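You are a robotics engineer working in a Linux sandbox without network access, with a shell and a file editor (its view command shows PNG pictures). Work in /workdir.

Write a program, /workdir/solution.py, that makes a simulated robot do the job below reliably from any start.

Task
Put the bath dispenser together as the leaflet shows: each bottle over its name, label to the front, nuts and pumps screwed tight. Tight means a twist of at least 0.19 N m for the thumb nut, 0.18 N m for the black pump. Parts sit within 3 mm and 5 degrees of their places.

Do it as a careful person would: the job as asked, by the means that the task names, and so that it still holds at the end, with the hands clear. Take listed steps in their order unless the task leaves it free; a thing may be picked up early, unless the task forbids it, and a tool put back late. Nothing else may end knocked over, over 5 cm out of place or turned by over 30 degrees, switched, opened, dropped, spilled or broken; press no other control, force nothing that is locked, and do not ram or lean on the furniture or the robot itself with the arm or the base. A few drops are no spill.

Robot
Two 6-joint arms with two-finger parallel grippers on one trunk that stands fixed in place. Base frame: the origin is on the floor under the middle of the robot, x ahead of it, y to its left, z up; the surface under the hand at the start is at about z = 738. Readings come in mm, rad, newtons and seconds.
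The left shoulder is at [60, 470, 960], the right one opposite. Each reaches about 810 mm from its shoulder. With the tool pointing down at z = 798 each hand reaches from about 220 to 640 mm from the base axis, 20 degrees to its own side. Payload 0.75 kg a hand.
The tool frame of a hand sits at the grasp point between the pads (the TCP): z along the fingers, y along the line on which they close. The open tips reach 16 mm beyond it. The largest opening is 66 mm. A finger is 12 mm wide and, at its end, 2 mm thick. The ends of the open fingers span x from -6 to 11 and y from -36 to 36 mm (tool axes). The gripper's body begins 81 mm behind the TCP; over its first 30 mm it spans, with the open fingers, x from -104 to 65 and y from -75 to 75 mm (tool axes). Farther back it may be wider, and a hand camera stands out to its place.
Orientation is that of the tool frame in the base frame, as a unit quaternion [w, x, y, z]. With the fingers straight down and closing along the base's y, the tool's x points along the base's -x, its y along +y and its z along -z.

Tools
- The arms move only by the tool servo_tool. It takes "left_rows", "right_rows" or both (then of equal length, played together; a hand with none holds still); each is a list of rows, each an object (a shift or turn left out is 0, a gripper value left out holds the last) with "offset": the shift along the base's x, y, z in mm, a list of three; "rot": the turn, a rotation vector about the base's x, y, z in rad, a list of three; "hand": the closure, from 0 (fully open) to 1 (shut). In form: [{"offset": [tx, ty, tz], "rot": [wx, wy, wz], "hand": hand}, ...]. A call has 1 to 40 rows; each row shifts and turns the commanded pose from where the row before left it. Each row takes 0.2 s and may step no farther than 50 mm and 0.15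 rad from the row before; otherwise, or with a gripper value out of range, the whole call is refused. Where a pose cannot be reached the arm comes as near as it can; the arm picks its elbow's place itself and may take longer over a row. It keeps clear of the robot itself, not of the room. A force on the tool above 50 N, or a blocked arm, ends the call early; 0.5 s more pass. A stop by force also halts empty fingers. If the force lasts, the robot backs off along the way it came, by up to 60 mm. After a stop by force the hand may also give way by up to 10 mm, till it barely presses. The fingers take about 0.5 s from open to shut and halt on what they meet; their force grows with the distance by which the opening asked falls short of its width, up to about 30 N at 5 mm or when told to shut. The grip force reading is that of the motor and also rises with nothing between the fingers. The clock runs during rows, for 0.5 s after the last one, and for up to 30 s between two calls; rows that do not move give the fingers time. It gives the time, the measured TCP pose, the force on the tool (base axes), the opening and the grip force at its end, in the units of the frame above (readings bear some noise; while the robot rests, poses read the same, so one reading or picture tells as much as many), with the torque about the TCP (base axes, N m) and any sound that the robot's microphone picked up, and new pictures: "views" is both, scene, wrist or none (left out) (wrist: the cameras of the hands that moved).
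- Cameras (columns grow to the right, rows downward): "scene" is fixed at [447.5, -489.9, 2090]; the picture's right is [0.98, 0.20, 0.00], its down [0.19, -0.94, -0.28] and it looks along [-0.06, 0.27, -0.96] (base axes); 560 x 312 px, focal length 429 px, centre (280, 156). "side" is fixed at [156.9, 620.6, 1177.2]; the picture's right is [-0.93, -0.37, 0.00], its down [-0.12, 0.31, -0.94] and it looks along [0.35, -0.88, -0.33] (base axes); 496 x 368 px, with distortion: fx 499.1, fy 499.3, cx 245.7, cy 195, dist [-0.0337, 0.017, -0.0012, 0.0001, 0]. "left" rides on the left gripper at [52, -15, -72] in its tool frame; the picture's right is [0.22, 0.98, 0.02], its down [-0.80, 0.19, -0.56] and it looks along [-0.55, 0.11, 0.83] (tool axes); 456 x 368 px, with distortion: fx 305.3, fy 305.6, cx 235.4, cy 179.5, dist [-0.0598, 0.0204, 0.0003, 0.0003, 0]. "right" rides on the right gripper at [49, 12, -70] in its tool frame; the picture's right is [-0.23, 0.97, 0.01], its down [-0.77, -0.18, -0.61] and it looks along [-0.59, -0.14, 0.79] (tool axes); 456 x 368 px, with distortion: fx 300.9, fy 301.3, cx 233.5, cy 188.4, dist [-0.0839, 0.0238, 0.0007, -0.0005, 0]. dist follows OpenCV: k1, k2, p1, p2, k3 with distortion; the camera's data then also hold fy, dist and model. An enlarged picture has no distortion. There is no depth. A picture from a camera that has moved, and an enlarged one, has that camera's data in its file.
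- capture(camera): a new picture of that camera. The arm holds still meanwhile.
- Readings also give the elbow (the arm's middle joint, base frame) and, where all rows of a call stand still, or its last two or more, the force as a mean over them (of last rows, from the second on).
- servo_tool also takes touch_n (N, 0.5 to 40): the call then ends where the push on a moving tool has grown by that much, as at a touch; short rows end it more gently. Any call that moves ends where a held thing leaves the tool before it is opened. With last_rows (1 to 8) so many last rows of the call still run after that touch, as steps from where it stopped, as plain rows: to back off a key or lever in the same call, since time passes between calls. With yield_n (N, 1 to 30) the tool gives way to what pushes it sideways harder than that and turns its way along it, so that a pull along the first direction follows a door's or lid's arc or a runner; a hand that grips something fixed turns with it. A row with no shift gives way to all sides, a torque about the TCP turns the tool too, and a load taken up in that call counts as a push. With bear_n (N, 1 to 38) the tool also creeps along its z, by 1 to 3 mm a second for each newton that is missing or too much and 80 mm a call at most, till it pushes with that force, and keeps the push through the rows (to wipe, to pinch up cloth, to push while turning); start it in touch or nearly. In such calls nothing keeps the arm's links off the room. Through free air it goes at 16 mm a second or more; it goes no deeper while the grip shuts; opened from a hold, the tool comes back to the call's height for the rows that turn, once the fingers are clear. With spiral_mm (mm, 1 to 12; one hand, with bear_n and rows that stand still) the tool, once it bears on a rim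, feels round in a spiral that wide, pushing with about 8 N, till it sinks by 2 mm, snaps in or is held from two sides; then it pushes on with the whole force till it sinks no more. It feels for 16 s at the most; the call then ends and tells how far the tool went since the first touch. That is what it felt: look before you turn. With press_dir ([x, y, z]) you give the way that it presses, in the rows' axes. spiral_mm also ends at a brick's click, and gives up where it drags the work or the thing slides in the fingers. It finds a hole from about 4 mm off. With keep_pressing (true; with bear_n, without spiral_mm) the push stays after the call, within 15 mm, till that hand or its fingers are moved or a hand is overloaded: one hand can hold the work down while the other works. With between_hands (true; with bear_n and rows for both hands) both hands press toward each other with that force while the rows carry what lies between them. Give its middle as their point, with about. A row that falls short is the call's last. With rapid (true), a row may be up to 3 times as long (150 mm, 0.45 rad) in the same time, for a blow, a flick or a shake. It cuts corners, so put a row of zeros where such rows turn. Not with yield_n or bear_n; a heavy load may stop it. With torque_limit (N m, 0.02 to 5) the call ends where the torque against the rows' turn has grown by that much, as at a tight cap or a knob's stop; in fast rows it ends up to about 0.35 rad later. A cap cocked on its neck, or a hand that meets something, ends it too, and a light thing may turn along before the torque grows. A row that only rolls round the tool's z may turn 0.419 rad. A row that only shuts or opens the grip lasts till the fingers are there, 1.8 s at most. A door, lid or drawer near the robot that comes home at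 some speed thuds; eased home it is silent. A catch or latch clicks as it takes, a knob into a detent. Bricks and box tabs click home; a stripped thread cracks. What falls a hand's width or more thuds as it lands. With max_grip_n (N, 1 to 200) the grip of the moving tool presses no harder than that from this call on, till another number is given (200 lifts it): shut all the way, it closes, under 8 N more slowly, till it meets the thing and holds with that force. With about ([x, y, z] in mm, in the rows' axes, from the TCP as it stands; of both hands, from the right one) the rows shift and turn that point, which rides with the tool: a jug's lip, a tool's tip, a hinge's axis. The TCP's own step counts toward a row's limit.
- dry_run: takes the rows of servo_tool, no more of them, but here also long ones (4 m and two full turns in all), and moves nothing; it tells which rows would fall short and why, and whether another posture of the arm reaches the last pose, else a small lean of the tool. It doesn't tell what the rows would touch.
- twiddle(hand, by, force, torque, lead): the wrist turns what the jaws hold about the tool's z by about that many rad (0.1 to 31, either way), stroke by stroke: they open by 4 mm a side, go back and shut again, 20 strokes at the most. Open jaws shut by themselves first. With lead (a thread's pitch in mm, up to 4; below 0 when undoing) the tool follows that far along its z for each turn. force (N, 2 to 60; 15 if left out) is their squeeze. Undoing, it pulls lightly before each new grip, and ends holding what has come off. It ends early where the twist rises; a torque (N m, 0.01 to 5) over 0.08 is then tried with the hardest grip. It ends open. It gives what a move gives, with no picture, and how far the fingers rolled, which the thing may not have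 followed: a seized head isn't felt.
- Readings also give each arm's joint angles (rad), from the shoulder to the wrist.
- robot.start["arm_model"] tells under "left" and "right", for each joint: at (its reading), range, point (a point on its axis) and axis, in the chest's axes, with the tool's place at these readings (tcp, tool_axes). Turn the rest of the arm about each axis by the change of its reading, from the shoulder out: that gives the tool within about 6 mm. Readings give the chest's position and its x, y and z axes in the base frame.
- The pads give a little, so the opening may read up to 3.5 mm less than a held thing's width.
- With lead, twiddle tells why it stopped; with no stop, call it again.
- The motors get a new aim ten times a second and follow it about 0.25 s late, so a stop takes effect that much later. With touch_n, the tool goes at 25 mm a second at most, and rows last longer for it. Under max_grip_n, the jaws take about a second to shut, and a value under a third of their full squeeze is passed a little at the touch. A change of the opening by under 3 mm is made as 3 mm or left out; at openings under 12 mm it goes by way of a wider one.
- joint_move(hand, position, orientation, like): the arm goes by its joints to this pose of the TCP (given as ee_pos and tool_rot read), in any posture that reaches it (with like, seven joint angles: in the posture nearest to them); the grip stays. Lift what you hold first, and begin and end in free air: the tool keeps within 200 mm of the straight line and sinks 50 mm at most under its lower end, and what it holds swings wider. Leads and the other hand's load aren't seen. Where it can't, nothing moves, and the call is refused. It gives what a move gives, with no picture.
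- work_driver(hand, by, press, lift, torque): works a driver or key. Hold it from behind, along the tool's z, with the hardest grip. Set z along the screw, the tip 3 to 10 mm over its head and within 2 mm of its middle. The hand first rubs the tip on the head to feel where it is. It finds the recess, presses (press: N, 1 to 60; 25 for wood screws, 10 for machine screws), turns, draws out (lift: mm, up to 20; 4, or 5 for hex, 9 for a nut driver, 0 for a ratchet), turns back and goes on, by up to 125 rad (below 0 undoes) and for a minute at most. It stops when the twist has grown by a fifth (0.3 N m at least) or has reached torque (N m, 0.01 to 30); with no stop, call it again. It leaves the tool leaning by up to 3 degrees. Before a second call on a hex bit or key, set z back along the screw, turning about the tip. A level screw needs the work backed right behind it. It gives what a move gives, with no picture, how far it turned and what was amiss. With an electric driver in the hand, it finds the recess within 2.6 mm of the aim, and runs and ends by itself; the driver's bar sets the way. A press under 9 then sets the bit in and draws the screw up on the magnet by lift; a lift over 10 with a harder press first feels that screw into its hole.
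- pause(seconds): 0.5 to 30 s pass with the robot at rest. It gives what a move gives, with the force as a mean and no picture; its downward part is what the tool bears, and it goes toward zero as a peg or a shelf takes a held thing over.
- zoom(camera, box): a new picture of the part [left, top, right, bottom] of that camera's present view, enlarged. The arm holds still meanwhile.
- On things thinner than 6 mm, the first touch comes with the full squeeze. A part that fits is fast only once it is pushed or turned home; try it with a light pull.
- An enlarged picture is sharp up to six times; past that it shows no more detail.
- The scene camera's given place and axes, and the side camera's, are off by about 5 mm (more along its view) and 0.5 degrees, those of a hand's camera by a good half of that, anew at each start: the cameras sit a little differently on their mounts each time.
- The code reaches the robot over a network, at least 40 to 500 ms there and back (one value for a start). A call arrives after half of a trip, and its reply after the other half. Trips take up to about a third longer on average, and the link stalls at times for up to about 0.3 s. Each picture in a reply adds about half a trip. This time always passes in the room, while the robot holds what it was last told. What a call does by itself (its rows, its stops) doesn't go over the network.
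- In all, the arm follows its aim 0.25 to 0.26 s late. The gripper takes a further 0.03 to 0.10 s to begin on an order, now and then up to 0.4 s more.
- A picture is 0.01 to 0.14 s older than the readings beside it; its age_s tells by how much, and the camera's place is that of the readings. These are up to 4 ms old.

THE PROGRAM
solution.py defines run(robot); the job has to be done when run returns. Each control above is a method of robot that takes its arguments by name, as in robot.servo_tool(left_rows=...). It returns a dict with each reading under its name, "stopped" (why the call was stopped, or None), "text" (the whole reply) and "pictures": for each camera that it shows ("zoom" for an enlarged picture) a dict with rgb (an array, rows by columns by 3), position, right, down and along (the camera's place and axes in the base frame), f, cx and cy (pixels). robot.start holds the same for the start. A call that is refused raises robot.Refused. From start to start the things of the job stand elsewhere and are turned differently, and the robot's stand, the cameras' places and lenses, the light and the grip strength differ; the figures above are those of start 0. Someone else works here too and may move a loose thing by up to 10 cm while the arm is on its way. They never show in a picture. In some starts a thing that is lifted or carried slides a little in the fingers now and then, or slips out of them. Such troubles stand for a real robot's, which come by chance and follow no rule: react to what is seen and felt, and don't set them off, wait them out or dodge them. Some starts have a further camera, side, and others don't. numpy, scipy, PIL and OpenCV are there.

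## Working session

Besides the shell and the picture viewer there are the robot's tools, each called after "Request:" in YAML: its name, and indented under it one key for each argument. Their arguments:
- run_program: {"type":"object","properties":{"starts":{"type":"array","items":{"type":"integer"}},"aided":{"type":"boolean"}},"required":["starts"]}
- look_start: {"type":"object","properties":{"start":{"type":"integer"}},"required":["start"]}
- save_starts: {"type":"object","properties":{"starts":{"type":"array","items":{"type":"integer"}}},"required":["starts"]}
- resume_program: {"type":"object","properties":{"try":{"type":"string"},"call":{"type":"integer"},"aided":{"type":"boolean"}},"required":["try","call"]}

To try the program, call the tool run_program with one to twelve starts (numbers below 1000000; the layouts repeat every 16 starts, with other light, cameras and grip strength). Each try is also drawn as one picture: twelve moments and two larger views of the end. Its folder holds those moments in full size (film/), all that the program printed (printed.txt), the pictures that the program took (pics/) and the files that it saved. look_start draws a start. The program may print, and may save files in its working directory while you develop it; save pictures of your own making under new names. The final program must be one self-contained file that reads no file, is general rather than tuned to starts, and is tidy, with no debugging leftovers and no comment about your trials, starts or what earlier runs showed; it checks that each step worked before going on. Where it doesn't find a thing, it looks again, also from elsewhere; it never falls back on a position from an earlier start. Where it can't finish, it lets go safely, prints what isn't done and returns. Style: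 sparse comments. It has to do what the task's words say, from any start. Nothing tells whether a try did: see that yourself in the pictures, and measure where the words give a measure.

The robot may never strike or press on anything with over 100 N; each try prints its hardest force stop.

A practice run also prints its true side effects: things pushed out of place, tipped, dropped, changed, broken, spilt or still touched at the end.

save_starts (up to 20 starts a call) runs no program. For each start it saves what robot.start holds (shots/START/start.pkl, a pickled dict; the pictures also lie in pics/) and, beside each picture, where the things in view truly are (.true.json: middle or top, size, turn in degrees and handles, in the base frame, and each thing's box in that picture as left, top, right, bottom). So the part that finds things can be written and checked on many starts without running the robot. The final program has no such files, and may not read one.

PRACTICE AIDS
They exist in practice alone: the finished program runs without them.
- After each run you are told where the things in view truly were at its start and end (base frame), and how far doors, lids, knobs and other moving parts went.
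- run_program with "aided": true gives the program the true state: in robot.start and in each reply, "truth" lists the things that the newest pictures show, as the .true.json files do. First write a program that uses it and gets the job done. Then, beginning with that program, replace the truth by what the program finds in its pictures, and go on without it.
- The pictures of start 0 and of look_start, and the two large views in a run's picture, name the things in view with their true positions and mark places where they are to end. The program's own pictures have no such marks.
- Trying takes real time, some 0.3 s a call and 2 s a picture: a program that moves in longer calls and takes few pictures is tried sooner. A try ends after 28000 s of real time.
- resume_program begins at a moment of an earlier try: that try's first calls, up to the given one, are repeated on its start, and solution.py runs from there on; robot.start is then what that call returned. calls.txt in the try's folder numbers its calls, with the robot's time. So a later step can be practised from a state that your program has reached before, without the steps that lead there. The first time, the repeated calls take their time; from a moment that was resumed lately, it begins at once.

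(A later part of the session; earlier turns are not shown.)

```bash
cd /workdir && cat src/c_shapes.py src/d_vision.py
```

```text
# ---------------------------------------------------------------- shapes

class Shape:
    """Upright blocks and cylinders: their edges, to be seen, and their planes, to hide and to hit things."""
    SIDES = 12

    def __init__(self, spacing=2.5):
        self.spacing = spacing
        self.lines, self.marks = np.zeros((0, 4, 3)), np.zeros((0, 2))
        self.planes = np.zeros((0, self.SIDES + 2, 4))

    def edge(self, points, along, face, other, sharp, rounding):
        self.lines = np.r_[self.lines, np.stack(np.broadcast_arrays(points, along, face, other), 1)]
        self.marks = np.r_[self.marks, np.tile([sharp and not rounding, rounding], (len(points), 1))]

    def spaced(self, a, b):
        n = max(1, int(round(norm(b - a) / self.spacing)))
        return a + (np.arange(n)[:, None] + 0.5) / n * (b - a)

    def solid(self, at, reach, low, high):
        normals = np.r_[level(np.arange(self.SIDES) * 2 * PI / self.SIDES), [Z, -Z]]
        offsets = normals @ at + np.r_[reach(normals[:-2]), high, -low]
        self.planes = np.r_[self.planes, np.c_[normals, -offsets][None]]

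    def block(self, length, width, low, high, at=(0, 0), rounding=0.0, hollow=False):
        at, half = np.r_[at, 0], np.array([length / 2, width / 2, 0])
        inner = half - rounding * (X + Y)
        for out in X, Y, -X, -Y:
            along = np.cross(Z, out)
            a, b = at + (out - along) * inner, at + (out + along) * inner
            self.edge(self.spaced(a, b) + (high - rounding) * Z, along, Z, Z if hollow else out, True, rounding)
            if not hollow:
                self.edge(self.spaced(a, b) + (low + rounding) * Z, along, -Z, out, True, rounding)
                self.edge(b + self.spaced((low + rounding) * Z, (high - rounding) * Z), Z, out, along, True, rounding)
        if not hollow:
            self.solid(at, lambda n: np.abs(n) @ inner + 0.7 * rounding, low + 0.3 * rounding, high - 0.3 * rounding)
        return self

    def cylinder(self, radius, low, high, at=(0, 0), rounding=0.0, hollow=False):
        at, n = np.r_[at, 0], max(12, int(2 * PI * radius / self.spacing))
        out = level(np.arange(n) * 2 * PI / n)
        self.edge(at + out * (radius - rounding) + (high - rounding) * Z, np.cross(Z, out),
                  Z, Z if hollow else out, True, rounding)
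        if not hollow:
            self.edge(at + out * radius + low * Z, np.cross(Z, out), -Z, out, True, 0)
            for way in Z, -Z:
                self.edge(at + self.spaced(low * Z, (high - rounding) * Z), way, 0 * Z, 0 * Z, False, radius)
            self.solid(at, lambda n: np.full(len(n), 0.965 * radius - 0.2 * rounding), low, high - 0.3 * rounding)
        return self

    def sticker(self, width, low, high, y):
        corners = np.array([[-width / 2, y, low], [width / 2, y, low], [width / 2, y, high], [-width / 2, y, high]])
        for a, b in zip(corners, np.roll(corners, 1, 0)):
            self.edge(self.spaced(a, b), unit(b - a), -Y, -Y, True, 0)
        return self

    def outline(self, eye):
        """Points of the edges that face the eye, and their directions."""
        points, along, face, other = self.lines.transpose(1, 0, 2)
        ray = eye - points
        a, b = (face * ray).sum(1) > 0, (other * ray).sum(1) >= 0
        use = (a != b) | (a & (self.marks[:, 0] > 0))
        out = unit(np.cross(along[use], ray[use]))
        out *= np.where((out * (face + other)[use]).sum(1) < 0, -1, 1)[:, None]
        return points[use] + out * self.marks[use, 1:], along[use]

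    def hides(self, points, eye, margin):
        start = self.planes[..., :3] @ points.T + self.planes[..., 3:] - margin
        slope = self.planes[..., :3] @ (eye - points).T + 1e-9
        t = -start / slope
        return (np.where(slope < 0, t, 0).max(1) < np.where(slope > 0, t, 1).min(1)).any(0)

    def distance(self, points):
        return (self.planes[..., :3] @ points.T + self.planes[..., 3:]).max(1).min(0)


# Proportions of the parts, which all share one scale. Fronts face local -y; a pump's spout points along local x.
PITCH, STUD_X = 72.0, 122.3
SLAB_TOP, FLOOR, POST_TOP, STUD_TOP = 40.0, 14.8, 121.0, 136.0
BODY_TOP, NECK_TOP = 105.3, 133.3
REST_TOP = 12.0
NUT_SET, PUMP_SET, PUMP_HOME = 131.5, 122.7, 117.3
PLATE_THICK, NUT_TOP, BLOCK_TOP, COLLAR_TOP, PUMP_TOP, TUBE = 5.0, 16.0, 105.0, 19.0, 41.5, 88.5
LABEL_LINES = (85, 1.6, 0.45), (75, 0.8, 0.5), (65, 1.8, 1.0), (42.5, 1.3, 0.3)  # height, size, darkness


def make_shapes():
    stand, plate = Shape().block(280, 90, 0, SLAB_TOP), Shape().block(276.5, 44, 0, PLATE_THICK)
    for x in -PITCH, 0, PITCH:
        stand.block(52.4, 52.4, FLOOR, SLAB_TOP, (x, 0), hollow=True)
        plate.cylinder(13.5, 0, PLATE_THICK, (x, 0), hollow=True)
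    for x in -STUD_X, STUD_X:
        stand.cylinder(7, SLAB_TOP, POST_TOP, (x, 0)).cylinder(2.9, POST_TOP, STUD_TOP, (x, 0), rounding=0.8)
        plate.cylinder(4, 0, PLATE_THICK, (x, 0), hollow=True)
    return dict(
        stand=stand, plate=plate, block=Shape().block(230, 70, 0, BLOCK_TOP),
        bottle=Shape(2).block(50, 50, -0.5, BODY_TOP, rounding=6).cylinder(11.6, BODY_TOP, NECK_TOP)
        .cylinder(7.4, 0, NECK_TOP, hollow=True).sticker(40.4, 35.5, 96.5, -25.3),
        nut=Shape(1.2).cylinder(12.7, 4.5, NUT_TOP).cylinder(7, 0, 4.5).cylinder(3.3, 0, NUT_TOP, hollow=True),
        pump=Shape(1.5).cylinder(16.1, 0, COLLAR_TOP, rounding=2.6).cylinder(13.4, 27.3, PUMP_TOP, rounding=3)
        .block(22, 7, 31, 38, (21, 0), rounding=3.4).cylinder(2.5, -TUBE, 0),
        spout=Shape().block(16, 7, 28, 40, (25, 0)))


SHAPES = make_shapes()


class Thing:
    def __init__(self, kind, T, scale=1.0):
        self.kind, self.shape, self.T, self.scale = kind, SHAPES[kind], T, scale
        self.signs = np.zeros(4)

    def at(self, T):
        return Thing(self.kind, T, self.scale)

    @property
    def place(self):
        return self.T[:3, 3]

    def local(self, points):
        return (points - self.place) @ self.T[:3, :3] / self.scale

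    def point(self, local):
        return apply(self.T, np.asarray(local, float) * self.scale)

    def outline(self, eye):
        points, along = self.shape.outline(self.local(eye))
        return self.point(points), along @ self.T[:3, :3].T

    def hides(self, points, eye, margin=-0.3):
        return self.shape.hides(self.local(points), self.local(eye), margin)

    def distance(self, points):
        return self.shape.distance(self.local(points)) * self.scale

    def surface(self):
        lines, rounding = self.shape.lines[::3], self.shape.marks[::3, 1:]
        return self.point(lines[:, 0] + unit(lines[:, 2] + lines[:, 3]) * rounding)

    def core(self):
        """Points on and in the thing, leaving out a pump's tube."""
        points = self.surface()
        points = points[self.local(points)[:, 2] > -1]
        return np.r_[points, (points + points.mean(0)) / 2]
# ---------------------------------------------------------------- fitting shapes to pictures

STANDING = np.array([8, 8, 0.15, 0.0005, 0.0005, 0.15, 0])
IN_HAND = np.array([1.5, 0.3, 1.0, 0.01, 0.05, 0.005, 0])
RISING, GROWING = np.eye(7)[2] * 3, np.eye(7)[6] * 0.02


def seen_edges(view, thing, others):
    points, along = thing.outline(view.eye)
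    keep = view.shows(points)
    for other in [thing] + others:
        if keep.any():
            keep[keep] = ~other.hides(points[keep], view.eye, -0.3 if other is thing else 0.8)
    return points[keep], along[keep]


def find_edges(view, points, along, reach):
    """For each point: the direction across its edge, how far off the seen edge lies, and a weight."""
    across = unit(np.cross(along, points - view.eye))
    pixel = np.median(view.depth(points)) / view.f
    reach = max(reach, 1.2 * pixel)
    step = max(reach / 8, 0.5 * pixel)
    n = int(2 * reach / step) + 3
    offsets = np.arange(-n, n + 1) * step
    grid = (points[:, None, None] + along[:, None, None] * np.linspace(-1.2, 1.2, 5)[:, None, None]
            + across[:, None, None] * offsets[:, None])
    image = view.smooth(0.6 * step / pixel)
    profile = sample(image, view.pixels(grid).reshape(len(points), -1, 2)).reshape(grid.shape).mean(1)
    slope = norm(profile[:, 2:] - profile[:, :-2])
    left, middle, right = slope[:, :-2], slope[:, 1:-1], slope[:, 2:]
    worth = np.sqrt(middle) * (middle > left) * (middle >= right) * np.exp(-0.5 * (offsets[2:-2] / reach) ** 2)
    pick = np.arange(len(points)), worth.argmax(1)
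    fraction = (right - left)[pick] / np.maximum(2 * (2 * middle - left - right)[pick], 1e-6)
    strength = middle[pick] * (worth[pick] > 0)
    grain = 4 * np.percentile(slope, 30) + 0.5
    return across, offsets[2:-2][pick[1]] + step * np.clip(fraction, -1, 1), strength ** 2 / (strength ** 2 + grain ** 2)


def fit(thing, views, others, spread, pivot=None, reaches=(3, 3, 2, 1.4, 1, 0.6, 0.4)):
    """Moves a thing onto its edges in the views; spread tells how freely it shifts, turns and grows
    in the pivot's frame. Returns the share of the edge points that were found, and their number."""
    pivot = pose(thing.place) if pivot is None else pivot
    held, scale, total = inv(pivot) @ thing.T, thing.scale, np.zeros(7)
    prior = np.diag(1 / np.maximum(spread, 1e-6) ** 2)
    for reach in reaches:
        rows = []
        for view in views:
            points, along = seen_edges(view, thing, others)
            if len(points) > 5:
                across, off, weight = find_edges(view, points, along, reach)
                slopes = np.c_[across @ pivot[:3, :3], np.cross(points - pivot[:3, 3], across) @ pivot[:3, :3],
                               ((points - thing.place) * across).sum(1)]
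                rows.append((slopes, off, weight))
        if not rows:
            return 0.0, 0
        slopes, off, weight = map(np.concatenate, zip(*rows))
        step = np.zeros(7)
        for _ in range(4):
            w = weight / (1 + (2 * (off - slopes @ step) / reach) ** 2) / max(reach, 0.6) ** 2
            step = np.linalg.solve(slopes.T @ (slopes * w[:, None]) + prior, slopes.T @ (w * off) - prior @ total)
        total += step
        thing.T, thing.scale = pivot @ pose(total[:3], rot(total[3:6])) @ held, scale * (1 + total[6])
    return float(np.mean(weight * (np.abs(off - slopes @ step) < 0.7))), len(off)
```

```bash
cd /workdir && cat src/e_find.py
```

```text
# ---------------------------------------------------------------- finding things in the overview

class Finder:
    """Slides the outline of a thing, as seen from above, over the edges of the overview."""
    CELL, DIRECTIONS, RIM = 2, 12, 84
    CORNER, CELLS = np.array([220, -590]), np.array([270, 560])

    def __init__(self, view):
        self.view, self.image, self.maps = view, view.smooth(0.7), {}

    def edges(self, z):
        if z not in self.maps:
            size = self.CELLS + 2 * self.RIM
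            flat, valid = self.view.flattened(self.image, self.CORNER - self.RIM * self.CELL, size * self.CELL, z)
            gx, gy = cv2.Sobel(flat, -1, 1, 0, scale=1 / 8), cv2.Sobel(flat, -1, 0, 1, scale=1 / 8)
            doubled = np.dstack([(gx * gx - gy * gy).sum(2), 2 * (gx * gy).sum(2)])
            doubled *= (cv2.erode(valid.astype(np.uint8), np.ones((7, 7))) / (norm(doubled) + 25))[..., None]
            doubled = (blur(doubled, 1.3) - 0.7 * blur(doubled, 5))[::self.CELL, ::self.CELL]
            self.maps[z] = [doubled @ level(2 * PI * i / self.DIRECTIONS)[:2].astype(np.float32)
                            for i in range(self.DIRECTIONS)]
        return self.maps[z]

    def scores(self, thing):
        eye = thing.place + 3000 * Z
        points, along = thing.outline(eye)
        use = np.flatnonzero(~thing.hides(points, eye) & (np.abs(along[:, 2]) < 0.5))
        use = use[::len(use) // 110 + 1]
        cells = (points[use, :2] / self.CELL).round().astype(int) + self.RIM
        ways = ((heading(along[use].T) / PI + 0.5) * self.DIRECTIONS).round().astype(int) % self.DIRECTIONS
        total = np.zeros(self.CELLS[::-1], np.float32)
        for (i, j), way, z in zip(cells, ways, 4 * (points[use, 2] / 4).round()):
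            total += self.edges(z)[way][j:j + self.CELLS[1], i:i + self.CELLS[0]]
        return total / len(use)

    def search(self, variants, count, allowed=None):
        """The best places for any of the variants (things at x = y = 0), as pairs of score and thing."""
        best, which = np.full(self.CELLS[::-1], -1, np.float32), np.zeros(self.CELLS[::-1], int)
        for n, variant in enumerate(variants):
            scores = self.scores(variant)
            which[scores > best] = n
            best = np.maximum(best, scores)
        peaks = np.argwhere(best == cv2.dilate(best, np.ones((11, 11))))
        found = []
        for j, i in sorted(peaks, key=lambda peak: -best[tuple(peak)]):
            variant = variants[which[j, i]]
            thing = variant.at(shifted(variant.T, np.r_[self.CORNER + self.CELL * np.array([i, j]), 0]))
            if allowed is None or allowed(thing):
                found.append((float(best[j, i]), thing))
            if len(found) == count:
                break
        return found


YAWS = dict(stand=(180, 1.5), plate=(180, 1.5), block=(180, 2), bottle=(90, 6), nut=(1, 1), pump=(360, 8))


def standing(kind, z, scale):
    return [Thing(kind, pose(Z * z, rot(Z * yaw)), scale) for yaw in np.radians(np.arange(0, *YAWS[kind]))]


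def nearest_views(thing, views, count=5):
    points = thing.surface()
    return sorted(views, key=lambda view: -view.shows(points).mean() / norm(view.eye - thing.place))[:count]


def overlaps(thing, others):
    return any(np.mean(a.distance(b.core()) < (1 if a.kind == 'plate' else -4)) > 0.06
               for other in others for a, b in ((thing, other), (other, thing)))


def candidates(finder, variants, count, others, views, spread, allowed=lambda thing: True):
    """Things fitted to the overview, each with a rating, the best first."""
    rated = []
    for score, thing in finder.search(variants, count, lambda t: allowed(t) and not overlaps(t, others)):
        shares = [fit(thing, [finder.view], others, spread, reaches=(3, 2, 1.4, 1))[0]]
        if views:
            shares.append(fit(thing.at(thing.T), nearest_views(thing, views), others, spread / 10, reaches=(2, 1.4, 1))[0])
        rated.append((score + 2 * np.mean(shares), thing))
    return sorted(rated, key=lambda pair: -pair[0])


def find_all(overview, views, table):
    """The stand, the pump block and all parts."""
    finder, things = Finder(overview), []

    def take(count, variants, spread=STANDING, **options):
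        wanted = len(things) + count
        for rating, thing in candidates(finder, variants, count + 5, things, views, spread, **options):
            trace('candidate', thing.kind, rating, thing.place)  #D
            if len(things) < wanted and rating > 0.85 and not overlaps(thing, things):
                things.append(thing)
        if len(things) < wanted:
            raise Failed(f'a {variants[0].kind} was not found')

    take(1, sum([standing('stand', table, k) for k in np.arange(0.88, 1.13, 0.03)], []), STANDING + GROWING)
    stand = things[0]
    fit(stand, [overview] + nearest_views(stand, views, 10), [], STANDING + GROWING, reaches=(2, 1.4, 1, 1))
    k = stand.scale
    take(3, standing('bottle', table, k))
    take(1, standing('plate', table + REST_TOP, k), STANDING + RISING)
    take(1, standing('block', table, k))
    block = things[-1]
    take(3, standing('pump', table + BLOCK_TOP * k, k), allowed=lambda t: np.all(np.abs(block.local(t.place)[:2]) < (95, 12)))
    take(2, standing('nut', table, k))
    return things


# ---------------------------------------------------------------- reading labels and name tags

def front_patches(thing, xs, y, zs, views, others):
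    """The colours of a grid on a thing's front from each view that shows it, with the view's sharpness."""
    grid = thing.point(np.stack(np.broadcast_arrays(xs, y, zs[:, None]), -1))
    points = grid[::3, ::3].reshape(-1, 3)
    for view in views:
        facing = -unit(view.eye - points.mean(0)) @ thing.T[:3, 1]
        if facing > 0.1 and view.shows(points).all() and not any(t.hides(points, view.eye, 1).any() for t in others):
            yield sample(view.rgb, view.pixels(grid)).astype(float), min(facing * view.f / view.depth(points).mean(), 1)


def label_signs(bottle, views, others):
    """For each quarter turn: the evidence that it brings the label to the bottle's front."""
    zs, signs = np.arange(39.0, 94), np.zeros(4)
    shading = np.vander((zs - 66) / 28, 3)
    for quarter in range(4):
        face = bottle.at(bottle.T @ pose(R=rot(Z * quarter * PI / 2)))
        for patch, sharpness in front_patches(face, np.arange(-12.0, 13), -25, zs, views, others):
            profile, fits = np.log(patch.mean((1, 2)) + 5), []
            for shift in np.arange(-2, 2.1, 0.5) / max(sharpness, 0.25) ** 0.7:
                lines = sum(ink * np.exp(-0.5 * (zs - z - shift) ** 2 / (size ** 2 + 0.5 / sharpness ** 2))
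                            for z, size, ink in LABEL_LINES)
                terms = np.c_[-lines, shading]
                weights = np.linalg.lstsq(terms, profile, rcond=None)[0]
                fits.append(weights[0] / (np.std(profile - terms @ weights) + 0.008))
            trace('label', quarter, sharpness, max(fits))  #D
            signs[quarter] += max(sharpness - 0.13, 0) * np.clip(max(fits) - 3, -1.5, 2)
    return signs


def hue(colours):
    logs = np.log(np.reshape(colours, (-1, 3)) + 8)
    return np.median(logs - logs.mean(1, keepdims=True), axis=0)


def bottle_hue(bottle, view):
    rim = level(np.arange(0, 2 * PI, 0.1))
    rim = bottle.point(np.concatenate([rim / np.abs(rim).max(1, keepdims=True) * 21 + z * Z for z in (99, 102, 105)]))
    return hue(view.colours(rim))


def assign(seen, known):
    """For each seen hue the index of the known one that it is, whatever the colour cast."""
    seen, known = np.array(seen), np.array(known)
    return min(itertools.permutations(range(len(known))), key=lambda order: ((seen - known[list(order)]) ** 2).sum())


def tag_hues(stand, views, others):
    """The hues of the three name tags against the slate, or None where one was not seen."""
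    hues = []
    for x in -PITCH, 0, PITCH:
        patches = front_patches(stand, x + np.arange(-24.0, 25, 2), -45, np.arange(13.0, 38), views, others)
        found = [hue(patch[:14]) - hue(patch[20:]) for patch, _ in patches]
        if not found:
            return None
        hues.append(np.median(found, axis=0))
    return hues
```

```bash
cd /workdir && cat src/f_arm.py
```

```text
# ---------------------------------------------------------------- one arm

OPEN, TIP, PAD_X, REACH = 66.0, 16.0, 2.5, 595.0
SHOULDER_JOINT = np.eye(6)[1]
FINGER = np.array([[[x, y, z] for x in np.linspace(*xs, 5) for y in ys]
                   for z, xs, ys in ((TIP, (-3, 8), (0, 2)), (-50, (-28, 28), (6, 31)))])


def balls(xs, ys, zs, radius):
    return [[x, y, z, radius] for x in xs for y in ys for z in zs]


HAND_BALLS = np.array(
    balls((-12, 15), np.linspace(-64, 64, 9), (-87,), 14) + balls((0,), (0,), range(-115, -221, -21), 33)
    + balls((-92,), (-12, 12), (-118,), 16) + balls((-70, -45), (-12, 12), (-128,), 16)
    + balls((42, 56), (-14, 0, 14), (-80,), 14))


def fingers(width, shares=(0, 1)):
    one = np.concatenate([FINGER[0] + s * (FINGER[1] - FINGER[0]) for s in shares]) + Y * width / 2
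    return np.array([one, one * (1, -1, 1)])


def between(a, b, share):
    return pose(a[:3, 3] + share * (b - a)[:3, 3], rot(share * rotvec(b @ inv(a))) @ a[:3, :3])


class Arm:
    """Moves by true poses, making up for the sag and the friction of the joints."""

    def __init__(self, cell, name):
        self.cell, self.robot, self.name, self.side = cell, cell.robot, name, 1 if name == 'right' else -1
        start = self.robot.start
        self.kin = Kinematics(np.array([60, -470.0 * self.side, 960]))
        self.held = self.grip = None
        self.play = np.zeros(6)
        self.read(start)
        self.optics = start['pictures'][name]
        self.lens = inv(self.kin.as_read(self.q)) @ View(self.optics).given

    def read(self, reply):
        angles = np.array(reply[self.name + '_joint angles'])
        self.q = angles[[0, 1, 3, 4, 5, 6]] * [self.side, 1, 1, self.side, 1, self.side]
        self.rounding = reply[self.name + '_ee_pos'] - self.kin.as_read(self.q)[:3, 3]
        self.width = reply[self.name + '_grip_width']
        self.force = np.array(reply[self.name + '_contact_force'])
        self.torque = np.array(reply[self.name + '_ft_torque'])
        if self.held:
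            self.held.T = self.T @ self.grip

    @property
    def T(self):
        return shifted(self.kin.tool(self.q), self.rounding)

    def wrist(self, T):
        return T[:3, 3] - HAND * T[:3, 2] - self.kin.base[:3, 3]

    def solve(self, T, margin=0.0):
        """Joint angles for a pose, or None."""
        if norm(self.wrist(T)) > REACH - 50 * margin:
            return None
        q = self.kin.joints(T)
        return q if within_limits(q, margin) else None

    def pulled_in(self, T, reach=REACH):
        wrist = self.wrist(T)
        excess = norm(wrist[:2]) - np.sqrt(max(reach ** 2 - wrist[2] ** 2, 0))
        return shifted(T, -level(heading(wrist)) * max(excess, 0))

    def leaned_in(self, T, reach):
        for _ in range(12):
            wrist = self.wrist(T)
            if norm(wrist) > reach:
                T = turned(T, 0.025 * np.cross(level(heading(wrist)), Z), T[:3, 3])
        return self.pulled_in(T, reach)

    def body(self, q, width):
        """Balls (x, y, z, radius) that cover the fingers, the hand and the forearm."""
        T, elbow, wrist = chain(q + self.kin.bent(q))
        pads = fingers(width, (0, 0.06, 0.13, 0.22, 0.33, 0.47, 0.62, 0.8, 1)).reshape(-1, 3)
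        centres = np.r_[apply(T, np.r_[pads, HAND_BALLS[:, :3]]), np.linspace(wrist, elbow, 10)]
        return np.c_[apply(self.kin.base, centres), np.r_[np.zeros(len(pads)), HAND_BALLS[:, 3], np.full(10, 30)]]

    def aim(self, q):
        return q - [0, 0.015 * np.sin(q[1] + BEND) + 0.006, 0.008, 0, 0, 0] + self.play

    def send(self, rows, **options):
        for first in range(0, len(rows), 40):
            reply = self.robot.servo_tool(**{self.name + '_rows': rows[first:first + 40]}, **options)
            for arm in self.cell.arms.values():
                arm.read(reply)
            if reply['stopped']:
                self.play = self.play + self.q - self.aim(self.q)
                break
        if self.held and self.width < 3:
            lost, self.held = self.held, None
            raise Failed(f'the {lost.kind} slipped out of the fingers')
        return reply

    def rows(self, aims, stride=1):
        poses, rows = [self.kin.as_read(q) for q in aims], []
        for a, b in zip(poses, poses[1:]):
            shift, turn = (b - a)[:3, 3], rotvec(b @ inv(a))
            parts = int(max(norm(shift) / 49, norm(turn) / 0.148) / stride) + 1
            rows += [{'offset': (shift / parts).tolist(), 'rot': (turn / parts).tolist()} for _ in range(parts)]
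        return rows

    def follow(self, path, pace=1.0, **options):
        """Goes through a list of joint angles, gently at both ends; returns the last reply."""
        path = np.array([self.q] + list(path))
        poses = [self.kin.as_read(q) for q in path]
        folding = np.abs(np.diff(path[:, 2])) / np.clip(0.1 * path[1:, 2] - 0.02, 0.03, 0.2)
        run = np.cumsum([0] + [max(norm((b - a)[:3, 3]) / 32, norm(rotvec(b @ inv(a))) / 0.105, fold, 1e-6)
                               for a, b, fold in zip(poses, poses[1:], folding)])
        count = int(np.ceil(run[-1] / pace + np.clip(run[-1] / pace, 1, 2)))
        speeds = np.minimum(3, np.minimum(np.arange(count), np.arange(count)[::-1]) + 1)
        marks = np.cumsum(speeds) / speeds.sum() * run[-1]
        aims, last = [self.aim(self.q)], self.q
        friction = np.array([0.001, 2.9e-5 * self.lever(), 0.005, 0.002, 0.002, 0.002])
        for q in np.array([np.interp(marks, run, column) for column in path.T]).T:
            self.play, last = np.clip(self.play + 16 * (q - last), -friction, friction), q
            aims.append(self.aim(q))
        if pace > 1:
            options['rapid'] = True
        return self.send(self.rows(aims, 3 if pace > 1 else 1), **options)

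    def go(self, path, pace):
        """Goes through free air. Friction in the joints can pass for a push, so it goes on slower after a stop."""
        for _ in range(4):
            if not self.follow(path, pace)['stopped']:
                return
            path, pace = path[np.argmin(norm(path - self.q)):], 0.45 * min(pace, 1)
        raise Failed('the arm was stopped on its way')

    def line(self, a, b):
        count = int(max(norm((b - a)[:3, 3]) / 10, norm(rotvec(b @ inv(a))) / 0.08)) + 1
        return [self.kin.joints(self.pulled_in(between(a, b, (i + 1) / count))) for i in range(count)]

    def slide(self, T, pace=0.4):
        self.go(self.line(self.kin.tool(self.q), shifted(T, -self.rounding)), pace)

    def lever(self):
        return norm((self.T[:3, 3] - self.kin.shoulder)[:2])

    def raised(self, T, by):
        """The pose from which the shoulder alone lowers the tool to T."""
        return self.kin.tool(self.kin.joints(T) - SHOULDER_JOINT * by / self.lever())

    def settle(self, T, tolerance=1.0, points=((PAD_X, 0, TIP),), slack=1.5):
        """Corrects the pose till the given points of the tool are where T puts them."""
        owed = 0.0
        for tried in range(10):
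            error = apply(T, points) - apply(self.T, points)
            aside, rise = max(norm(error[:, :2]).max(), 40 * norm(rotvec(T @ inv(self.T)))), error[:, 2].mean()
            trace('settle %.1f %.1f' % (aside, rise))  #D
            if aside < tolerance * (1 + 0.08 * tried) and abs(rise) < slack:
                return
            owed = max(owed - rise, 0) if tried else 0
            if owed > 14:
                self.play[1] += owed / self.lever()
                raise Failed('something is under the hand')
            self.slide(shifted(T, -Z * rise * (abs(rise) < 0.6 * slack)))

    def lower(self, z, press=9.0):
        """Sinks by the shoulder alone till the tool is at height z or bears on something."""
        owed = 0.0
        while owed < press and self.T[2, 3] > z:
            before = self.T[2, 3]
            step = np.clip(before - z + 1.5, 4, 8)
            self.follow([self.q + SHOULDER_JOINT * step / self.lever()], 0.2)
            owed = max(owed + step - before + self.T[2, 3], 0)
            trace('lower %.1f owed %.1f' % (self.T[2, 3] - z, owed), self.force)  #D
        self.play[1] += owed / self.lever()
        return self.T[2, 3] <= z

    def shut(self):
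        self.send([{'hand': 1.0}])

    def open(self, width=OPEN):
        return self.send([{'hand': float(np.clip(1 - width / OPEN, 0, 1))}])

    def picture(self, points=None, margin=12):
        """An undistorted picture, enlarged to the given points, with the fingers masked."""
        size = np.array(self.optics['rgb'].shape[1::-1], float)
        box = np.r_[0, 0, size]
        if points is not None:
            plain = View(self.optics)
            plain.T = self.T @ self.kin.mount @ self.lens
            box = plain.box_around(points, margin)
        view = View(self.robot.zoom(camera=self.name, box=box.tolist())['pictures']['zoom'], self)
        view.T = self.kin.camera(self.q, view.given)
        for finger in fingers(self.width - 2, (-0.015, 1)):
            view.cover(apply(self.T, finger))
        return view
```

```bash
cd /workdir && cat src/g_plan.py
```

```text
# ---------------------------------------------------------------- planning

LIFT = dict(bottle=38, plate=36, nut=20, pump=110)
BACK_OFF, MARGINS = 45, (8, 5, 2.5)
LEANS = np.radians(np.arange(-50, 51, 5))
AROUND = np.radians(np.arange(0, 360, 15))


class Grasp:
    """A tool pose in a part's frame, with the lowest corner of the fingertips at the given spot."""

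    def __init__(self, part, spot, yaw, lean, width, side=0.0, cost=0.0, in_hole=False):
        R = tool_axes(yaw, lean, side)
        middle = part.scale * np.array(spot) + Z * (3 * np.cos(lean) + 5.5 * abs(np.sin(lean)))
        self.T = pose(middle - R @ (PAD_X, 0, TIP - 3), R)
        self.width, self.lean, self.in_hole = width * part.scale, lean, in_hole
        self.opening = min(OPEN, self.width + 16)
        self.lift = 5 if in_hole else LIFT[part.kind] * part.scale
        self.cost = cost + 2 * lean ** 2 + 0.5 * max(-lean, 0) + 4 * abs(side)

    def spares(self, part):
        """Whether the fingers pass a pump's spout."""
        if part.kind != 'pump':
            return True
        shut, spread = [apply(self.T, fingers(width, np.linspace(0, 0.8, 12)).reshape(-1, 3))
                        for width in (self.width - 2, self.opening - 2)]
        swept = np.concatenate([shut] + [spread + (backed_off(self.T, by) - self.T)[:3, 3] for by in (12, 24, 36)])
        return Thing('spout', pose(), part.scale).distance(swept).min() > 1.5


def round_grasp(part, yaw, lean):
    low, width = (5, 25) if part.kind == 'nut' else (6, 32)
    return Grasp(part, (0, 0, low - 4 * abs(lean)), yaw, lean, width)


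def grasps(part):
    """Families of grasps that the part's symmetry makes alike, the best first."""
    if part.kind == 'bottle':
        found = [[Grasp(part, (0, 0, 82), yaw, lean, 50)] for yaw in AROUND[::6] for lean in LEANS]
        found += [[Grasp(part, (0, 0, 112), yaw, lean, 23, cost=1.2)] for yaw in AROUND for lean in LEANS]
    elif part.kind == 'plate':
        found = []
        for lean, side in itertools.product(LEANS, np.linspace(-0.2, 0.2, 5)):
            found += [[Grasp(part, (x * np.cos(yaw), 0, -2.5 + 8 * abs(side)), yaw, lean, 44, side, abs(x) / 250)
                       for yaw in (0, PI)] for x in (0, -36, 36, -112, 112)]
            found += [[Grasp(part, (x, 0, 0), yaw, lean, 55, side, 2, True)] for x in (-111, 111) for yaw in (-PI / 2, PI / 2)]
    else:
        found = [[round_grasp(part, yaw, lean) for yaw in np.radians(np.arange(0, 360, 5))] for lean in LEANS]
    return sorted(found, key=lambda family: family[0].cost)


def backed_off(T, by=BACK_OFF):
    way = Z - T[:3, 2]
    return shifted(T, way * by / way[2])


class Planner:
    """Keeps the arms clear of the things on the table."""

    def __init__(self):
        self.things, self.table, self.arms, self.margin = [], Calibration.ROUGH_TABLE, {}, MARGINS[0]

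    def every(self, kind):
        return [t for t in self.things if t.kind == kind]

    def besides(self, *things):
        return [t for t in self.things if t not in things]

    def room(self, body, things):
        """Least distance of some balls from the table and from the things."""
        least = (body[:, 2] - body[:, 3]).min() - self.table
        for thing in things:
            near = norm(body[:, :3] - thing.place) < (260 if thing.kind != 'nut' else 90)
            if near.any():
                least = min(least, (thing.distance(body[near, :3]) - body[near, 3]).min())
        return least

    def clearance(self, arm, T, opening, things):
        q = arm.solve(T, 0.06)
        if q is None:
            return -1.0
        body = arm.body(q, opening)
        body[:, 3] += (self.margin - 2) * (body[:, 3] > 0)
        return self.room(body, things) - 2

    def ease(self, arm, grasp, part, at):
        """How well the arm can take the part from this pose, or leave it there; 0 if it cannot."""
        T, others = at @ grasp.T, self.besides(part)
        lifted, backed = shifted(T, Z * grasp.lift), backed_off(T)
        if T[2, 2] > -0.5 or any(arm.solve(p, 0.06) is None for p in (lifted, T, backed)) or not grasp.spares(part):
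            return 0.0
        least = 8.0
        for tool, opening, rise in [(between(T, backed, s), grasp.opening, 0) for s in (0, 0.4, 1)] + [
                (lifted, grasp.width + 6, grasp.lift)]:
            itself = [] if grasp.in_hole else [part.at(shifted(at, Z * rise))]
            least = min(least, self.clearance(arm, tool, opening, others))
            if least <= 0 or self.clearance(arm, tool, opening, itself) <= 0:
                return 0.0
        q = arm.solve(T)
        return 10 + least - abs(q[5]) - 4 * abs(q[3])

    def best_way(self, arm, family, part, at):
        ease, grasp = max(((self.ease(arm, grasp, part, at), grasp) for grasp in family), key=lambda pair: pair[0])
        return grasp if ease > 0 else None

    def ways(self, part, start, end, families):
        """Arms and grasps that carry the part, each with the pose in which it then ends."""
        for family, arm in itertools.product(families, self.arms.values()):
            last = self.best_way(arm, family, part, end)
            first = last and (last if start is end else self.best_way(arm, family, part, start))
            if first:
                yield arm, first, end @ last.T @ inv(first.T), family

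    def stopovers(self, part):
        """Poses in which a part can be left to be taken anew."""
        if part.kind == 'plate':
            return [turned(shifted(part.T, -8 * X), Z * by, part.place) for by in np.radians([-15, 15, -22, 22, -30, 30])]
        if part.kind == 'pump':
            necks = [pose(t.point(Z * PUMP_SET)) for t in self.things if t.kind == 'bottle']
            return [T for T in necks if norm(T[:3, 3] - part.place) > 30]
        spots = np.array([[x, y, self.table] for x in range(290, 421, 15) for y in range(-150, 151, 15)])
        room = np.min([t.distance(spots + 8 * Z) for t in self.besides(part)], 0)
        far = np.max([norm((spots - arm.kin.shoulder)[:, :2]) for arm in self.arms.values()], 0)
        order = np.argsort(np.maximum(far, 560) - 2 * np.minimum(room, 90) + 0.1 * np.abs(spots[:, 0] - 340))
        return [pose(spots[i], rot(Z * yaw)) for i in order[room[order] > 50][:9:3]
                for yaw in (AROUND[::2] if part.kind == 'bottle' else [0])]

    def next_leg(self, part, goal):
        """The arm, grasp and destination of the next leg of a part's way to its goal."""
        families = grasps(part)
        for self.margin in MARGINS:
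            plans = self.plans(part, goal, families)
            if plans:
                return min(plans, key=lambda plan: plan[0])[1][:3]
        raise Failed(f'the {part.kind} is out of reach')

    def plans(self, part, goal, families):
        plans = [(way[1].cost, way) for way in itertools.islice(self.ways(part, part.T, goal, families), 1)]
        detour = 0.4 if part.kind in ('bottle', 'nut') else 0.5
        if not plans or plans[0][0] > detour:
            firsts, lasts = [[way[3] for way in itertools.islice(self.ways(part, T, T, families), count)]
                             for T, count in ((part.T, 12), (goal, 150 if part.kind == 'plate' else 12))]
            rivals = [t for t in self.besides(part) if part.kind != 'pump' or t.kind == 'pump']
            for spot in self.stopovers(part):
                if all(t.distance(part.at(spot).core()).min() > 8 for t in rivals):
                    first = next(self.ways(part, part.T, spot, firsts), None)
                    last = first and next(self.ways(part, first[2], goal, lasts), None)
                    if last:
                        turn = norm(rotvec(goal @ inv(first[2]))) + norm(rotvec(part.T @ inv(first[2])))
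                        plans.append((detour + 0.3 * first[1].cost + last[1].cost + 0.01 * turn, first))
        return plans

    def sweeps(self, part):
        """Arms, leans and falling runs of tool yaws along which a seated part can be turned."""
        others, centre, found, self.margin = self.besides(part), pose(part.place), [], MARGINS[0]
        for lean, arm in itertools.product(np.radians([0, 8, 15, 20, 25, 30, 35, 40]), self.arms.values()):
            def fits(yaw):
                grasp = round_grasp(part, yaw, lean)
                T = centre @ grasp.T
                return (norm(arm.wrist(T)) < REACH - 7 and arm.solve(backed_off(T)) is not None
                        and self.clearance(arm, T, grasp.opening - 4, others) > 0)

            yaws = heading(part.place - arm.kin.shoulder) + np.radians(np.arange(165, -166, -5))
            runs = [list(run) for good, run in itertools.groupby(yaws, fits) if good]
            found += [(arm, lean, np.array(run)) for run in runs if len(run) > 7]
        return found

    def next_stroke(self, part, sweeps, last_arm):
        """The longest and most upright of the sweeps, begun where the fingers pass the spout."""
        best = 0, None
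        for arm, lean, yaws in sweeps:
            for first, yaw in enumerate(yaws[:-3]):
                worth = (min(len(yaws) - first, 44) + 0.01 * len(yaws)) * (1 - lean) * (1 + 0.6 * (arm is last_arm))
                if worth > best[0] and round_grasp(part, yaw - yaw_of(part.T), lean).spares(part):
                    best = worth, (arm, lean, yaws[first:])
        if best[1] is None:
            raise Failed(f'the {part.kind} cannot be turned')
        return best[1]

    def crossing(self, arm, a, b):
        """Joint angles from a to b that swing round the shoulder and keep a load upright where they can."""
        plain = np.linspace(a, b, int(np.abs((b - a) * (2, 2, 1.5, 1, 1, 0.6)).max() / 0.07) + 2)
        if arm.held is None:
            return list(plain)
        A, B = arm.kin.tool(a), arm.kin.tool(b)
        u, v = A[:3, 3] - arm.kin.shoulder, B[:3, 3] - arm.kin.shoulder
        rough, reach = (b - a) @ (1, 0, 0, 0, 0, -1), max(norm(arm.wrist(A)), norm(arm.wrist(B)), 570)
        turn, path = rough + wrap(yaw_of(B @ inv(A)) - rough), []
        for s in np.linspace(0, 1, len(plain)):
            T = between(A, turned(B, -Z * turn, B[:3, 3]), s)
            out = level(heading(u) + s * (heading(v) - heading(u))) * ((1 - s) * norm(u[:2]) + s * norm(v[:2]))
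            T[:2, 3] = (arm.kin.shoulder + out)[:2]
            path.append(arm.solve(arm.pulled_in(turned(T, Z * turn * s, T[:3, 3]), reach), -0.05))
        if any(q is None for q in path) or np.abs(np.diff(path, axis=0)).max() > 0.4:
            return list(plain)
        return path

    def route(self, arm, goal):
        """Joint angles up, across and down to a pose, no higher than need be."""
        others = self.besides(arm.held)

        def room(q):
            body = arm.body(q, arm.width)
            if arm.held:
                load = arm.held.at(arm.kin.tool(q) @ arm.grip).surface()
                body = np.r_[body, np.c_[load, np.zeros(len(load))]]
            return self.room(body, others)

        start, best = arm.kin.tool(arm.q), (0, None)
        slack = min(room(arm.q), room(arm.kin.joints(goal)), 4) - 3
        heights = np.r_[np.arange(min(start[2, 3], goal[2, 3]), self.table + 380, 25), self.table + 380]
        for within_reach, height in itertools.product((arm.pulled_in, arm.leaned_in), heights):
            a, b = [within_reach(shifted(T, Z * rise), max(norm(arm.wrist(T)) - 0.3 * rise, 570))
                    for T in (start, goal) for rise in [max(height - T[2, 3], 0)]]
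            up, down = arm.line(start, a), arm.line(b, goal)
            across = self.crossing(arm, up[-1], arm.kin.joints(b))
            if all(within_limits(q, -0.05) and room(q) > slack for q in up + down):
                least = min(map(room, across))
                if least > best[0]:
                    best = least, up + across + down
                if least > 22:
                    break
        if best[1] is None:
            raise Failed('no free way for the arm')
        return best[1]
```

```bash
cd /workdir && cat src/h_cell.py src/i_hand.py
```

```text
# ---------------------------------------------------------------- looking and handling

# bearing and radius of the wrist, height, lean, side lean and turn of the tool
SURVEY = [(0.0, 330, 1000, 0, 0, 0.9), (0.1, 520, 960, 0, 0, 2.0), (0.6, 560, 955, -0.3, 0, 2.6),
          (1.0, 420, 990, 0, 0.35, 1.3), (1.05, 540, 955, 0.4, 0, 0.7), (0.7, 330, 955, 0.5, 0, 0),
          (0.75, 520, 1010, 0, -0.35, 0), (1.1, 520, 955, 0.3, 0, -0.5), (0.9, 560, 955, 0, 0, -1.4),
          (0.5, 540, 965, -0.3, 0, -2.6), (0.35, 440, 955, 0, 0.35, -1.7), (0.2, 330, 960, 0.35, -0.3, -0.7)]


class Cell(Planner):
    def __init__(self, robot):
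        super().__init__()
        self.robot, self.scene = robot, View(robot.start['pictures']['scene'])
        self.arms = {name: Arm(self, name) for name in ('left', 'right')}

    def park(self, arm):
        rest = np.array([-1.2 * arm.side, -0.1, 1.6, 0, 1.5, 0])
        if np.abs(arm.q - rest).max() > 0.15:
            arm.go(self.route(arm, arm.kin.tool(rest)), 1.5)

    def travel(self, arm, T):
        for other in self.arms.values():
            if other is not arm:
                self.park(other)
        arm.go(self.route(arm, T), 0.7 if arm.held else 1.0)

    def from_above(self, points, margin=25):
        view = View(self.robot.zoom(camera='scene', box=self.scene.box_around(points, margin).tolist())['pictures']['zoom'])
        view.T = self.scene.T
        for arm in self.arms.values():
            body = arm.body(arm.q, arm.width)
            view.cover_balls(np.r_[body, np.linspace(body[-1] + (0, 0, 0, 25), np.r_[arm.kin.shoulder, 55], 8)])
        return view

    def overview(self):
        for arm in self.arms.values():
            self.park(arm)
        size = np.array(self.scene.valid.shape[::-1])
        tile = size / min(6, self.scene.depth(np.array([500, -50, self.table])) / self.scene.f)
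        area = np.stack(np.meshgrid(np.arange(215, 800, 15), np.arange(-600, 540, 15), self.table + np.array([0, 160])), -1)
        uv = self.scene.pixels(area.reshape(-1, 3))[self.scene.shows(area)]
        tiles = []
        for index in np.unique((uv - uv.min(0)) // (tile - 3), axis=0):
            corner = np.clip(uv.min(0) + index * (tile - 3), 0, size - tile)
            box = np.r_[corner, np.minimum(corner + tile, size)]
            tiles.append(View(self.robot.zoom(camera='scene', box=box.tolist())['pictures']['zoom']))
        view = stitched(tiles)
        view.T = self.scene.T
        return view

    def calibrate(self):
        """Looks at the table from many postures; returns the overview and the hands' pictures."""
        overview, views = self.overview(), []
        calibration = Calibration(overview, self.arms)
        for arm in self.arms.values():
            matched = 0
            for bearing, radius, z, lean, side, turn in SURVEY:
                R = tool_axes((bearing - turn) * arm.side, lean, side * arm.side)
                spot = arm.kin.shoulder + level(bearing * arm.side) * radius + R[:, 2] * HAND
                arm.go(self.crossing(arm, arm.q, arm.kin.joints(pose(np.r_[spot[:2], z], R))), 1.4)
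                arm.send([{}])
                views.append(arm.picture())
                matched += calibration.add(views[-1])
            self.park(arm)
            if matched < 6:
                raise Failed(f'the {arm.name} arm could not be calibrated')
        calibration.solve()
        overview.T = self.scene.T = calibration.scene
        self.table = calibration.table
        for view in views:
            view.T = self.arms[view.name].kin.camera(view.q, view.given)
        return overview, views
# ---------------------------------------------------------------- handling parts

PLATE_ENDS = (-STUD_X, 0, 0), (STUD_X, 0, 0)
# For a part and what takes it: the heights above its seat at which it has to pass an edge, and the points that must fit.
ENTRIES = {
    ('bottle', 'stand'): [(SLAB_TOP - FLOOR, [(25, 25, 0), (-25, -25, 0)])],
    ('plate', 'stand'): [(FLOOR + NECK_TOP - POST_TOP, PLATE_ENDS), (STUD_TOP - POST_TOP, PLATE_ENDS)],
    ('nut', 'stand'): [(STUD_TOP - NUT_SET, [(0, 0, 0)])],
    ('pump', 'bottle'): [(NECK_TOP - PUMP_SET + TUBE, [(0, 0, -TUBE)]), (NECK_TOP - PUMP_SET, [(0, 0, 0)])],
    ('pump', 'block'): [(TUBE, [(0, 0, -TUBE)])]}
PECKS = np.r_[np.zeros((2, 3)), 1.5 * level(np.arange(5) * 0.8 * PI), 3 * level(np.arange(7) * 6 * PI / 7)]
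LEAD = dict(nut=1.0, pump=2.8)
SNUG, TIGHT = 0.09, 0.26  # N m


class Handler(Cell):
    def host_of(self, part, T):
        """The thing in or on which a part at this pose sits."""
        for kind, (x, y) in ('bottle', (9, 9)), ('stand', (140, 45)), ('block', (115, 35)):
            for thing in self.every(kind):
                u, v, w = np.abs(thing.local(T[:3, 3]))
                if u < x and v < y and w > 8 and (kind != 'bottle' or part.kind == 'pump'):
                    return thing
        return None

    def move(self, thing, T):
        """Notes a thing's new pose; what it carries goes along."""
        held = [arm.held for arm in self.arms.values()]
        for rider in [t for t in self.besides(thing, *held) if self.host_of(t, t.T) is thing]:
            self.move(rider, T @ inv(thing.T) @ rider.T)
        thing.T = T

    def locate(self, thing, views, spread=STANDING, guesses=(), pivot=None, least=0.42):
        """Corrects a thing's pose by the views; tells whether they show it there or at one of the guesses."""
        best = None
        for T in [thing.T, *guesses]:
            trial = thing.at(T)
            share, count = fit(trial, views, self.besides(thing), spread, pivot)
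            trace('  fit', thing.kind, share, count, rel(thing.T, trial.T))  #D
            if count > 25 and share > least:
                least, best = share + 0.02, trial.T
        trace('locate', thing.kind, least - 0.02, 'LOST' if best is None else rel(thing.T, best))  #D
        if best is not None:
            self.move(thing, best)
        return best is not None

    def look(self, arm, thing, margin=12, **options):
        points = thing.surface()
        views = [arm.picture(points, margin), self.from_above(points)]
        found = self.locate(thing, views, **options)
        if found and thing.kind == 'bottle':
            thing.signs += label_signs(thing, views, self.besides(thing))
        return found

    def look_at_load(self, arm):
        """Sees how the part sits in the fingers, where it may have slid or swung down."""
        part, pivot = arm.held, arm.T @ pose((PAD_X, 0, TIP - 3))
        slides = [shifted(part.T, -Z * by) for by in (4, 8, 12, 17, 23, 30)]
        swings = [turned(part.T, by * pivot[:3, 1], pivot[:3, 3]) for by in (-0.3, -0.2, -0.12, -0.05, 0.05, 0.12, 0.2, 0.3)]
        if not self.look(arm, part, spread=IN_HAND, guesses=slides + swings, pivot=pivot):
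            raise Failed(f'the {part.kind} does not sit well in the fingers')
        arm.grip = inv(arm.T) @ part.T

    def look_at_host(self, arm, host):
        if host.kind == 'bottle':
            self.look_at_host(arm, self.host_of(host, host.T))
        elif not self.look(arm, host, least=0.3):
            raise Failed(f'the {host.kind} has moved')

    def pick(self, arm, grasp, part):
        self.travel(arm, backed_off(part.T @ grasp.T))
        arm.open(grasp.opening)
        for _ in range(2):
            if not self.look(arm, part):
                raise Failed(f'the {part.kind} is not where it was')
            T = part.T @ grasp.T
            if arm.T[2, 3] > T[2, 3] + 25:
                arm.slide(backed_off(T, 14))
        arm.settle(backed_off(T, 6), 2, slack=4)
        arm.settle(T, 1.2)
        arm.shut()
        trace('gripped', part.kind, arm.width, grasp.width, rel(T, arm.T))  #D
        if abs(arm.width + 1.5 - grasp.width) > 5:
            raise Failed(f'the fingers missed the {part.kind}')
        arm.held, arm.grip = part, inv(grasp.T)
        arm.grip[::2, 3] = (inv(arm.T) @ part.T)[::2, 3]
        arm.slide(shifted(arm.T, Z * grasp.lift), 0.3)
        self.look_at_load(arm)

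    def put(self, arm, grasp, spot):
        part, host = arm.held, self.host_of(arm.held, spot)
        entries = ENTRIES.get((part.kind, host.kind), []) if host else []
        seat = inv(host.T) @ spot if host else spot

        def tool(height):
            T = shifted(host.T @ seat if host else seat, Z * height) @ inv(arm.grip)
            if arm.solve(T, -0.04) is None:
                raise Failed(f'the {part.kind} cannot be set down as it is held')
            return T

        if grasp.in_hole:
            arm.slide(tool(grasp.lift), 0.3)
        else:
            self.travel(arm, tool(grasp.lift + 4))
        for height, points in entries:
            for aside in PECKS:
                self.look_at_load(arm)
                self.look_at_host(arm, host)
                T = shifted(tool(height * part.scale), aside)
                arm.settle(arm.raised(T, 6), 0.8, apply(arm.grip, np.array(points) * part.scale), 2.5)
                passed = arm.lower(T[2, 3] - min(height / 2, 4))
                trace('PECK', part.kind, height, aside[:2], passed, rel(T @ arm.grip, part.T))  #D
                if passed:
                    break
                arm.slide(shifted(arm.T, 9 * Z), 0.25)
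            else:
                raise Failed(f'the {part.kind} does not go in')
            if height > TUBE:
                arm.slide(tool((height - TUBE + 14) * part.scale), 0.25)
        if entries:
            if arm.T[2, 3] > tool(8)[2, 3]:
                arm.slide(tool(4), 0.2)
        else:
            self.look_at_load(arm)
            arm.settle(tool(6), 2, slack=4)
        arm.lower(tool(0)[2, 3] - 12, 6)
        trace('SEATED', part.kind, rel(tool(0) @ arm.grip, part.T))  #D
        resting = tool(0) @ arm.grip
        self.let_go(arm)
        if not self.look(arm, part, guesses=[resting]):
            raise Failed(f'the {part.kind} did not stay as it was put')

    def let_go(self, arm):
        arm.follow([arm.q])
        arm.held = None
        arm.open(arm.width + 16)
        arm.slide(backed_off(arm.T))

    def grip_round(self, arm, part, yaw, lean, views):
        """Takes a new grip on a seated nut or pump, from just above it."""
        before = part.T
        views = views + [arm.picture(part.core())]
        if not self.locate(part, views, np.array([3, 3, 1, 0.0005, 0.0005, 0.2 * (part.kind == 'pump'), 0])):
            raise Failed(f'the {part.kind} has left its thread')
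        if norm((part.T - before)[:2, 3]) > 2.5:
            seen = part.T
            self.look_at_host(arm, self.host_of(part, before))
            part.T = seen
        grasp = round_grasp(part, yaw, lean)
        T = pose(part.place) @ grasp.T
        if arm.T[2, 3] > T[2, 3] + 20:
            arm.slide(backed_off(T, 5), 0.7)
        arm.settle(T, slack=1.2)
        arm.shut()
        if abs(arm.width + 1.5 - grasp.width) > 4:
            raise Failed(f'the fingers missed the {part.kind}')

    def stroke(self, arm, part, span, pace, limit):
        """Turns the gripped part clockwise; returns the angle, and whether the twist reached the limit."""
        start, centre = arm.kin.tool(arm.q), part.place

        def screwed(T, angle):
            return shifted(turned(T, -Z * angle, centre), -Z * LEAD[part.kind] * angle / (2 * PI))

        path = [arm.kin.joints(shifted(screwed(start, angle), -Z)) for angle in np.linspace(0, span, int(span / 0.08) + 2)[1:]]
        stop = arm.follow(path, pace, torque_limit=limit)['stopped']
        angle = wrap(yaw_of(start @ inv(arm.T)) - span / 2) + span / 2
        trace('stroke', part.kind, arm.name, '%.0f of %.0f' % (np.degrees(angle), np.degrees(span)), limit, bool(stop), 'tw', arm.torque[2], 'w', arm.width, arm.force, apply(arm.T @ inv(start), centre) - centre, 'z', self.stand.local(centre)[2])  #D
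        part.T = screwed(part.T, angle)
        return angle, 'torque' in (stop or '')

    def screw(self, part):
        """Runs the part down in long strokes, then tightens it in slow ones till two in a row meet the full twist."""
        sweeps, opening = self.sweeps(part), round_grasp(part, 0, 0).opening
        arm, last, views = None, None, []
        snug, slow, firm, total = SNUG, 0, 0, 0.0
        for _ in range(70):
            now, lean, yaws = self.next_stroke(part, sweeps, arm)
            yaws = yaws[:44]
            if part.kind == 'nut' and last == (now, lean):
                back = np.linspace(yaws[0] - angle, yaws[0], int(abs(angle) / 0.1) + 2)
                arm.go([arm.kin.joints(pose(part.place + 5 * Z) @ round_grasp(part, yaw, lean).T) for yaw in back], 2)
            else:
                if arm:
                    arm.slide(backed_off(arm.T), 0.7)
                arm, last = now, (now, lean)
                self.travel(arm, backed_off(pose(part.place) @ round_grasp(part, yaws[0], lean).T))
                if abs(arm.width - opening) > 3:
                    arm.open(opening)
            self.grip_round(arm, part, yaws[0], lean, views)
            span = yaws[0] - yaws[-1]
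            angle, met = self.stroke(arm, part, *((min(span, 0.45), 0.115, TIGHT) if slow else (span, 1.0, snug)))
            arm.open(opening)
            total += angle
            firm = firm + 1 if slow and met else 0
            if firm == 2 or total * LEAD[part.kind] > 2 * PI * 10:
                break
            snug += 0.03 * (slow == 1 and not met)
            slow = 3 if met else max(slow - 1, 0)
            views = [arm.picture(part.core())]
        arm.slide(backed_off(arm.T))
        trace('SCREWED', part.kind, firm, total / 2 / PI, self.stand.local(part.place))  #D
        if firm < 2:
            raise Failed(f'the {part.kind} does not get tight')
```

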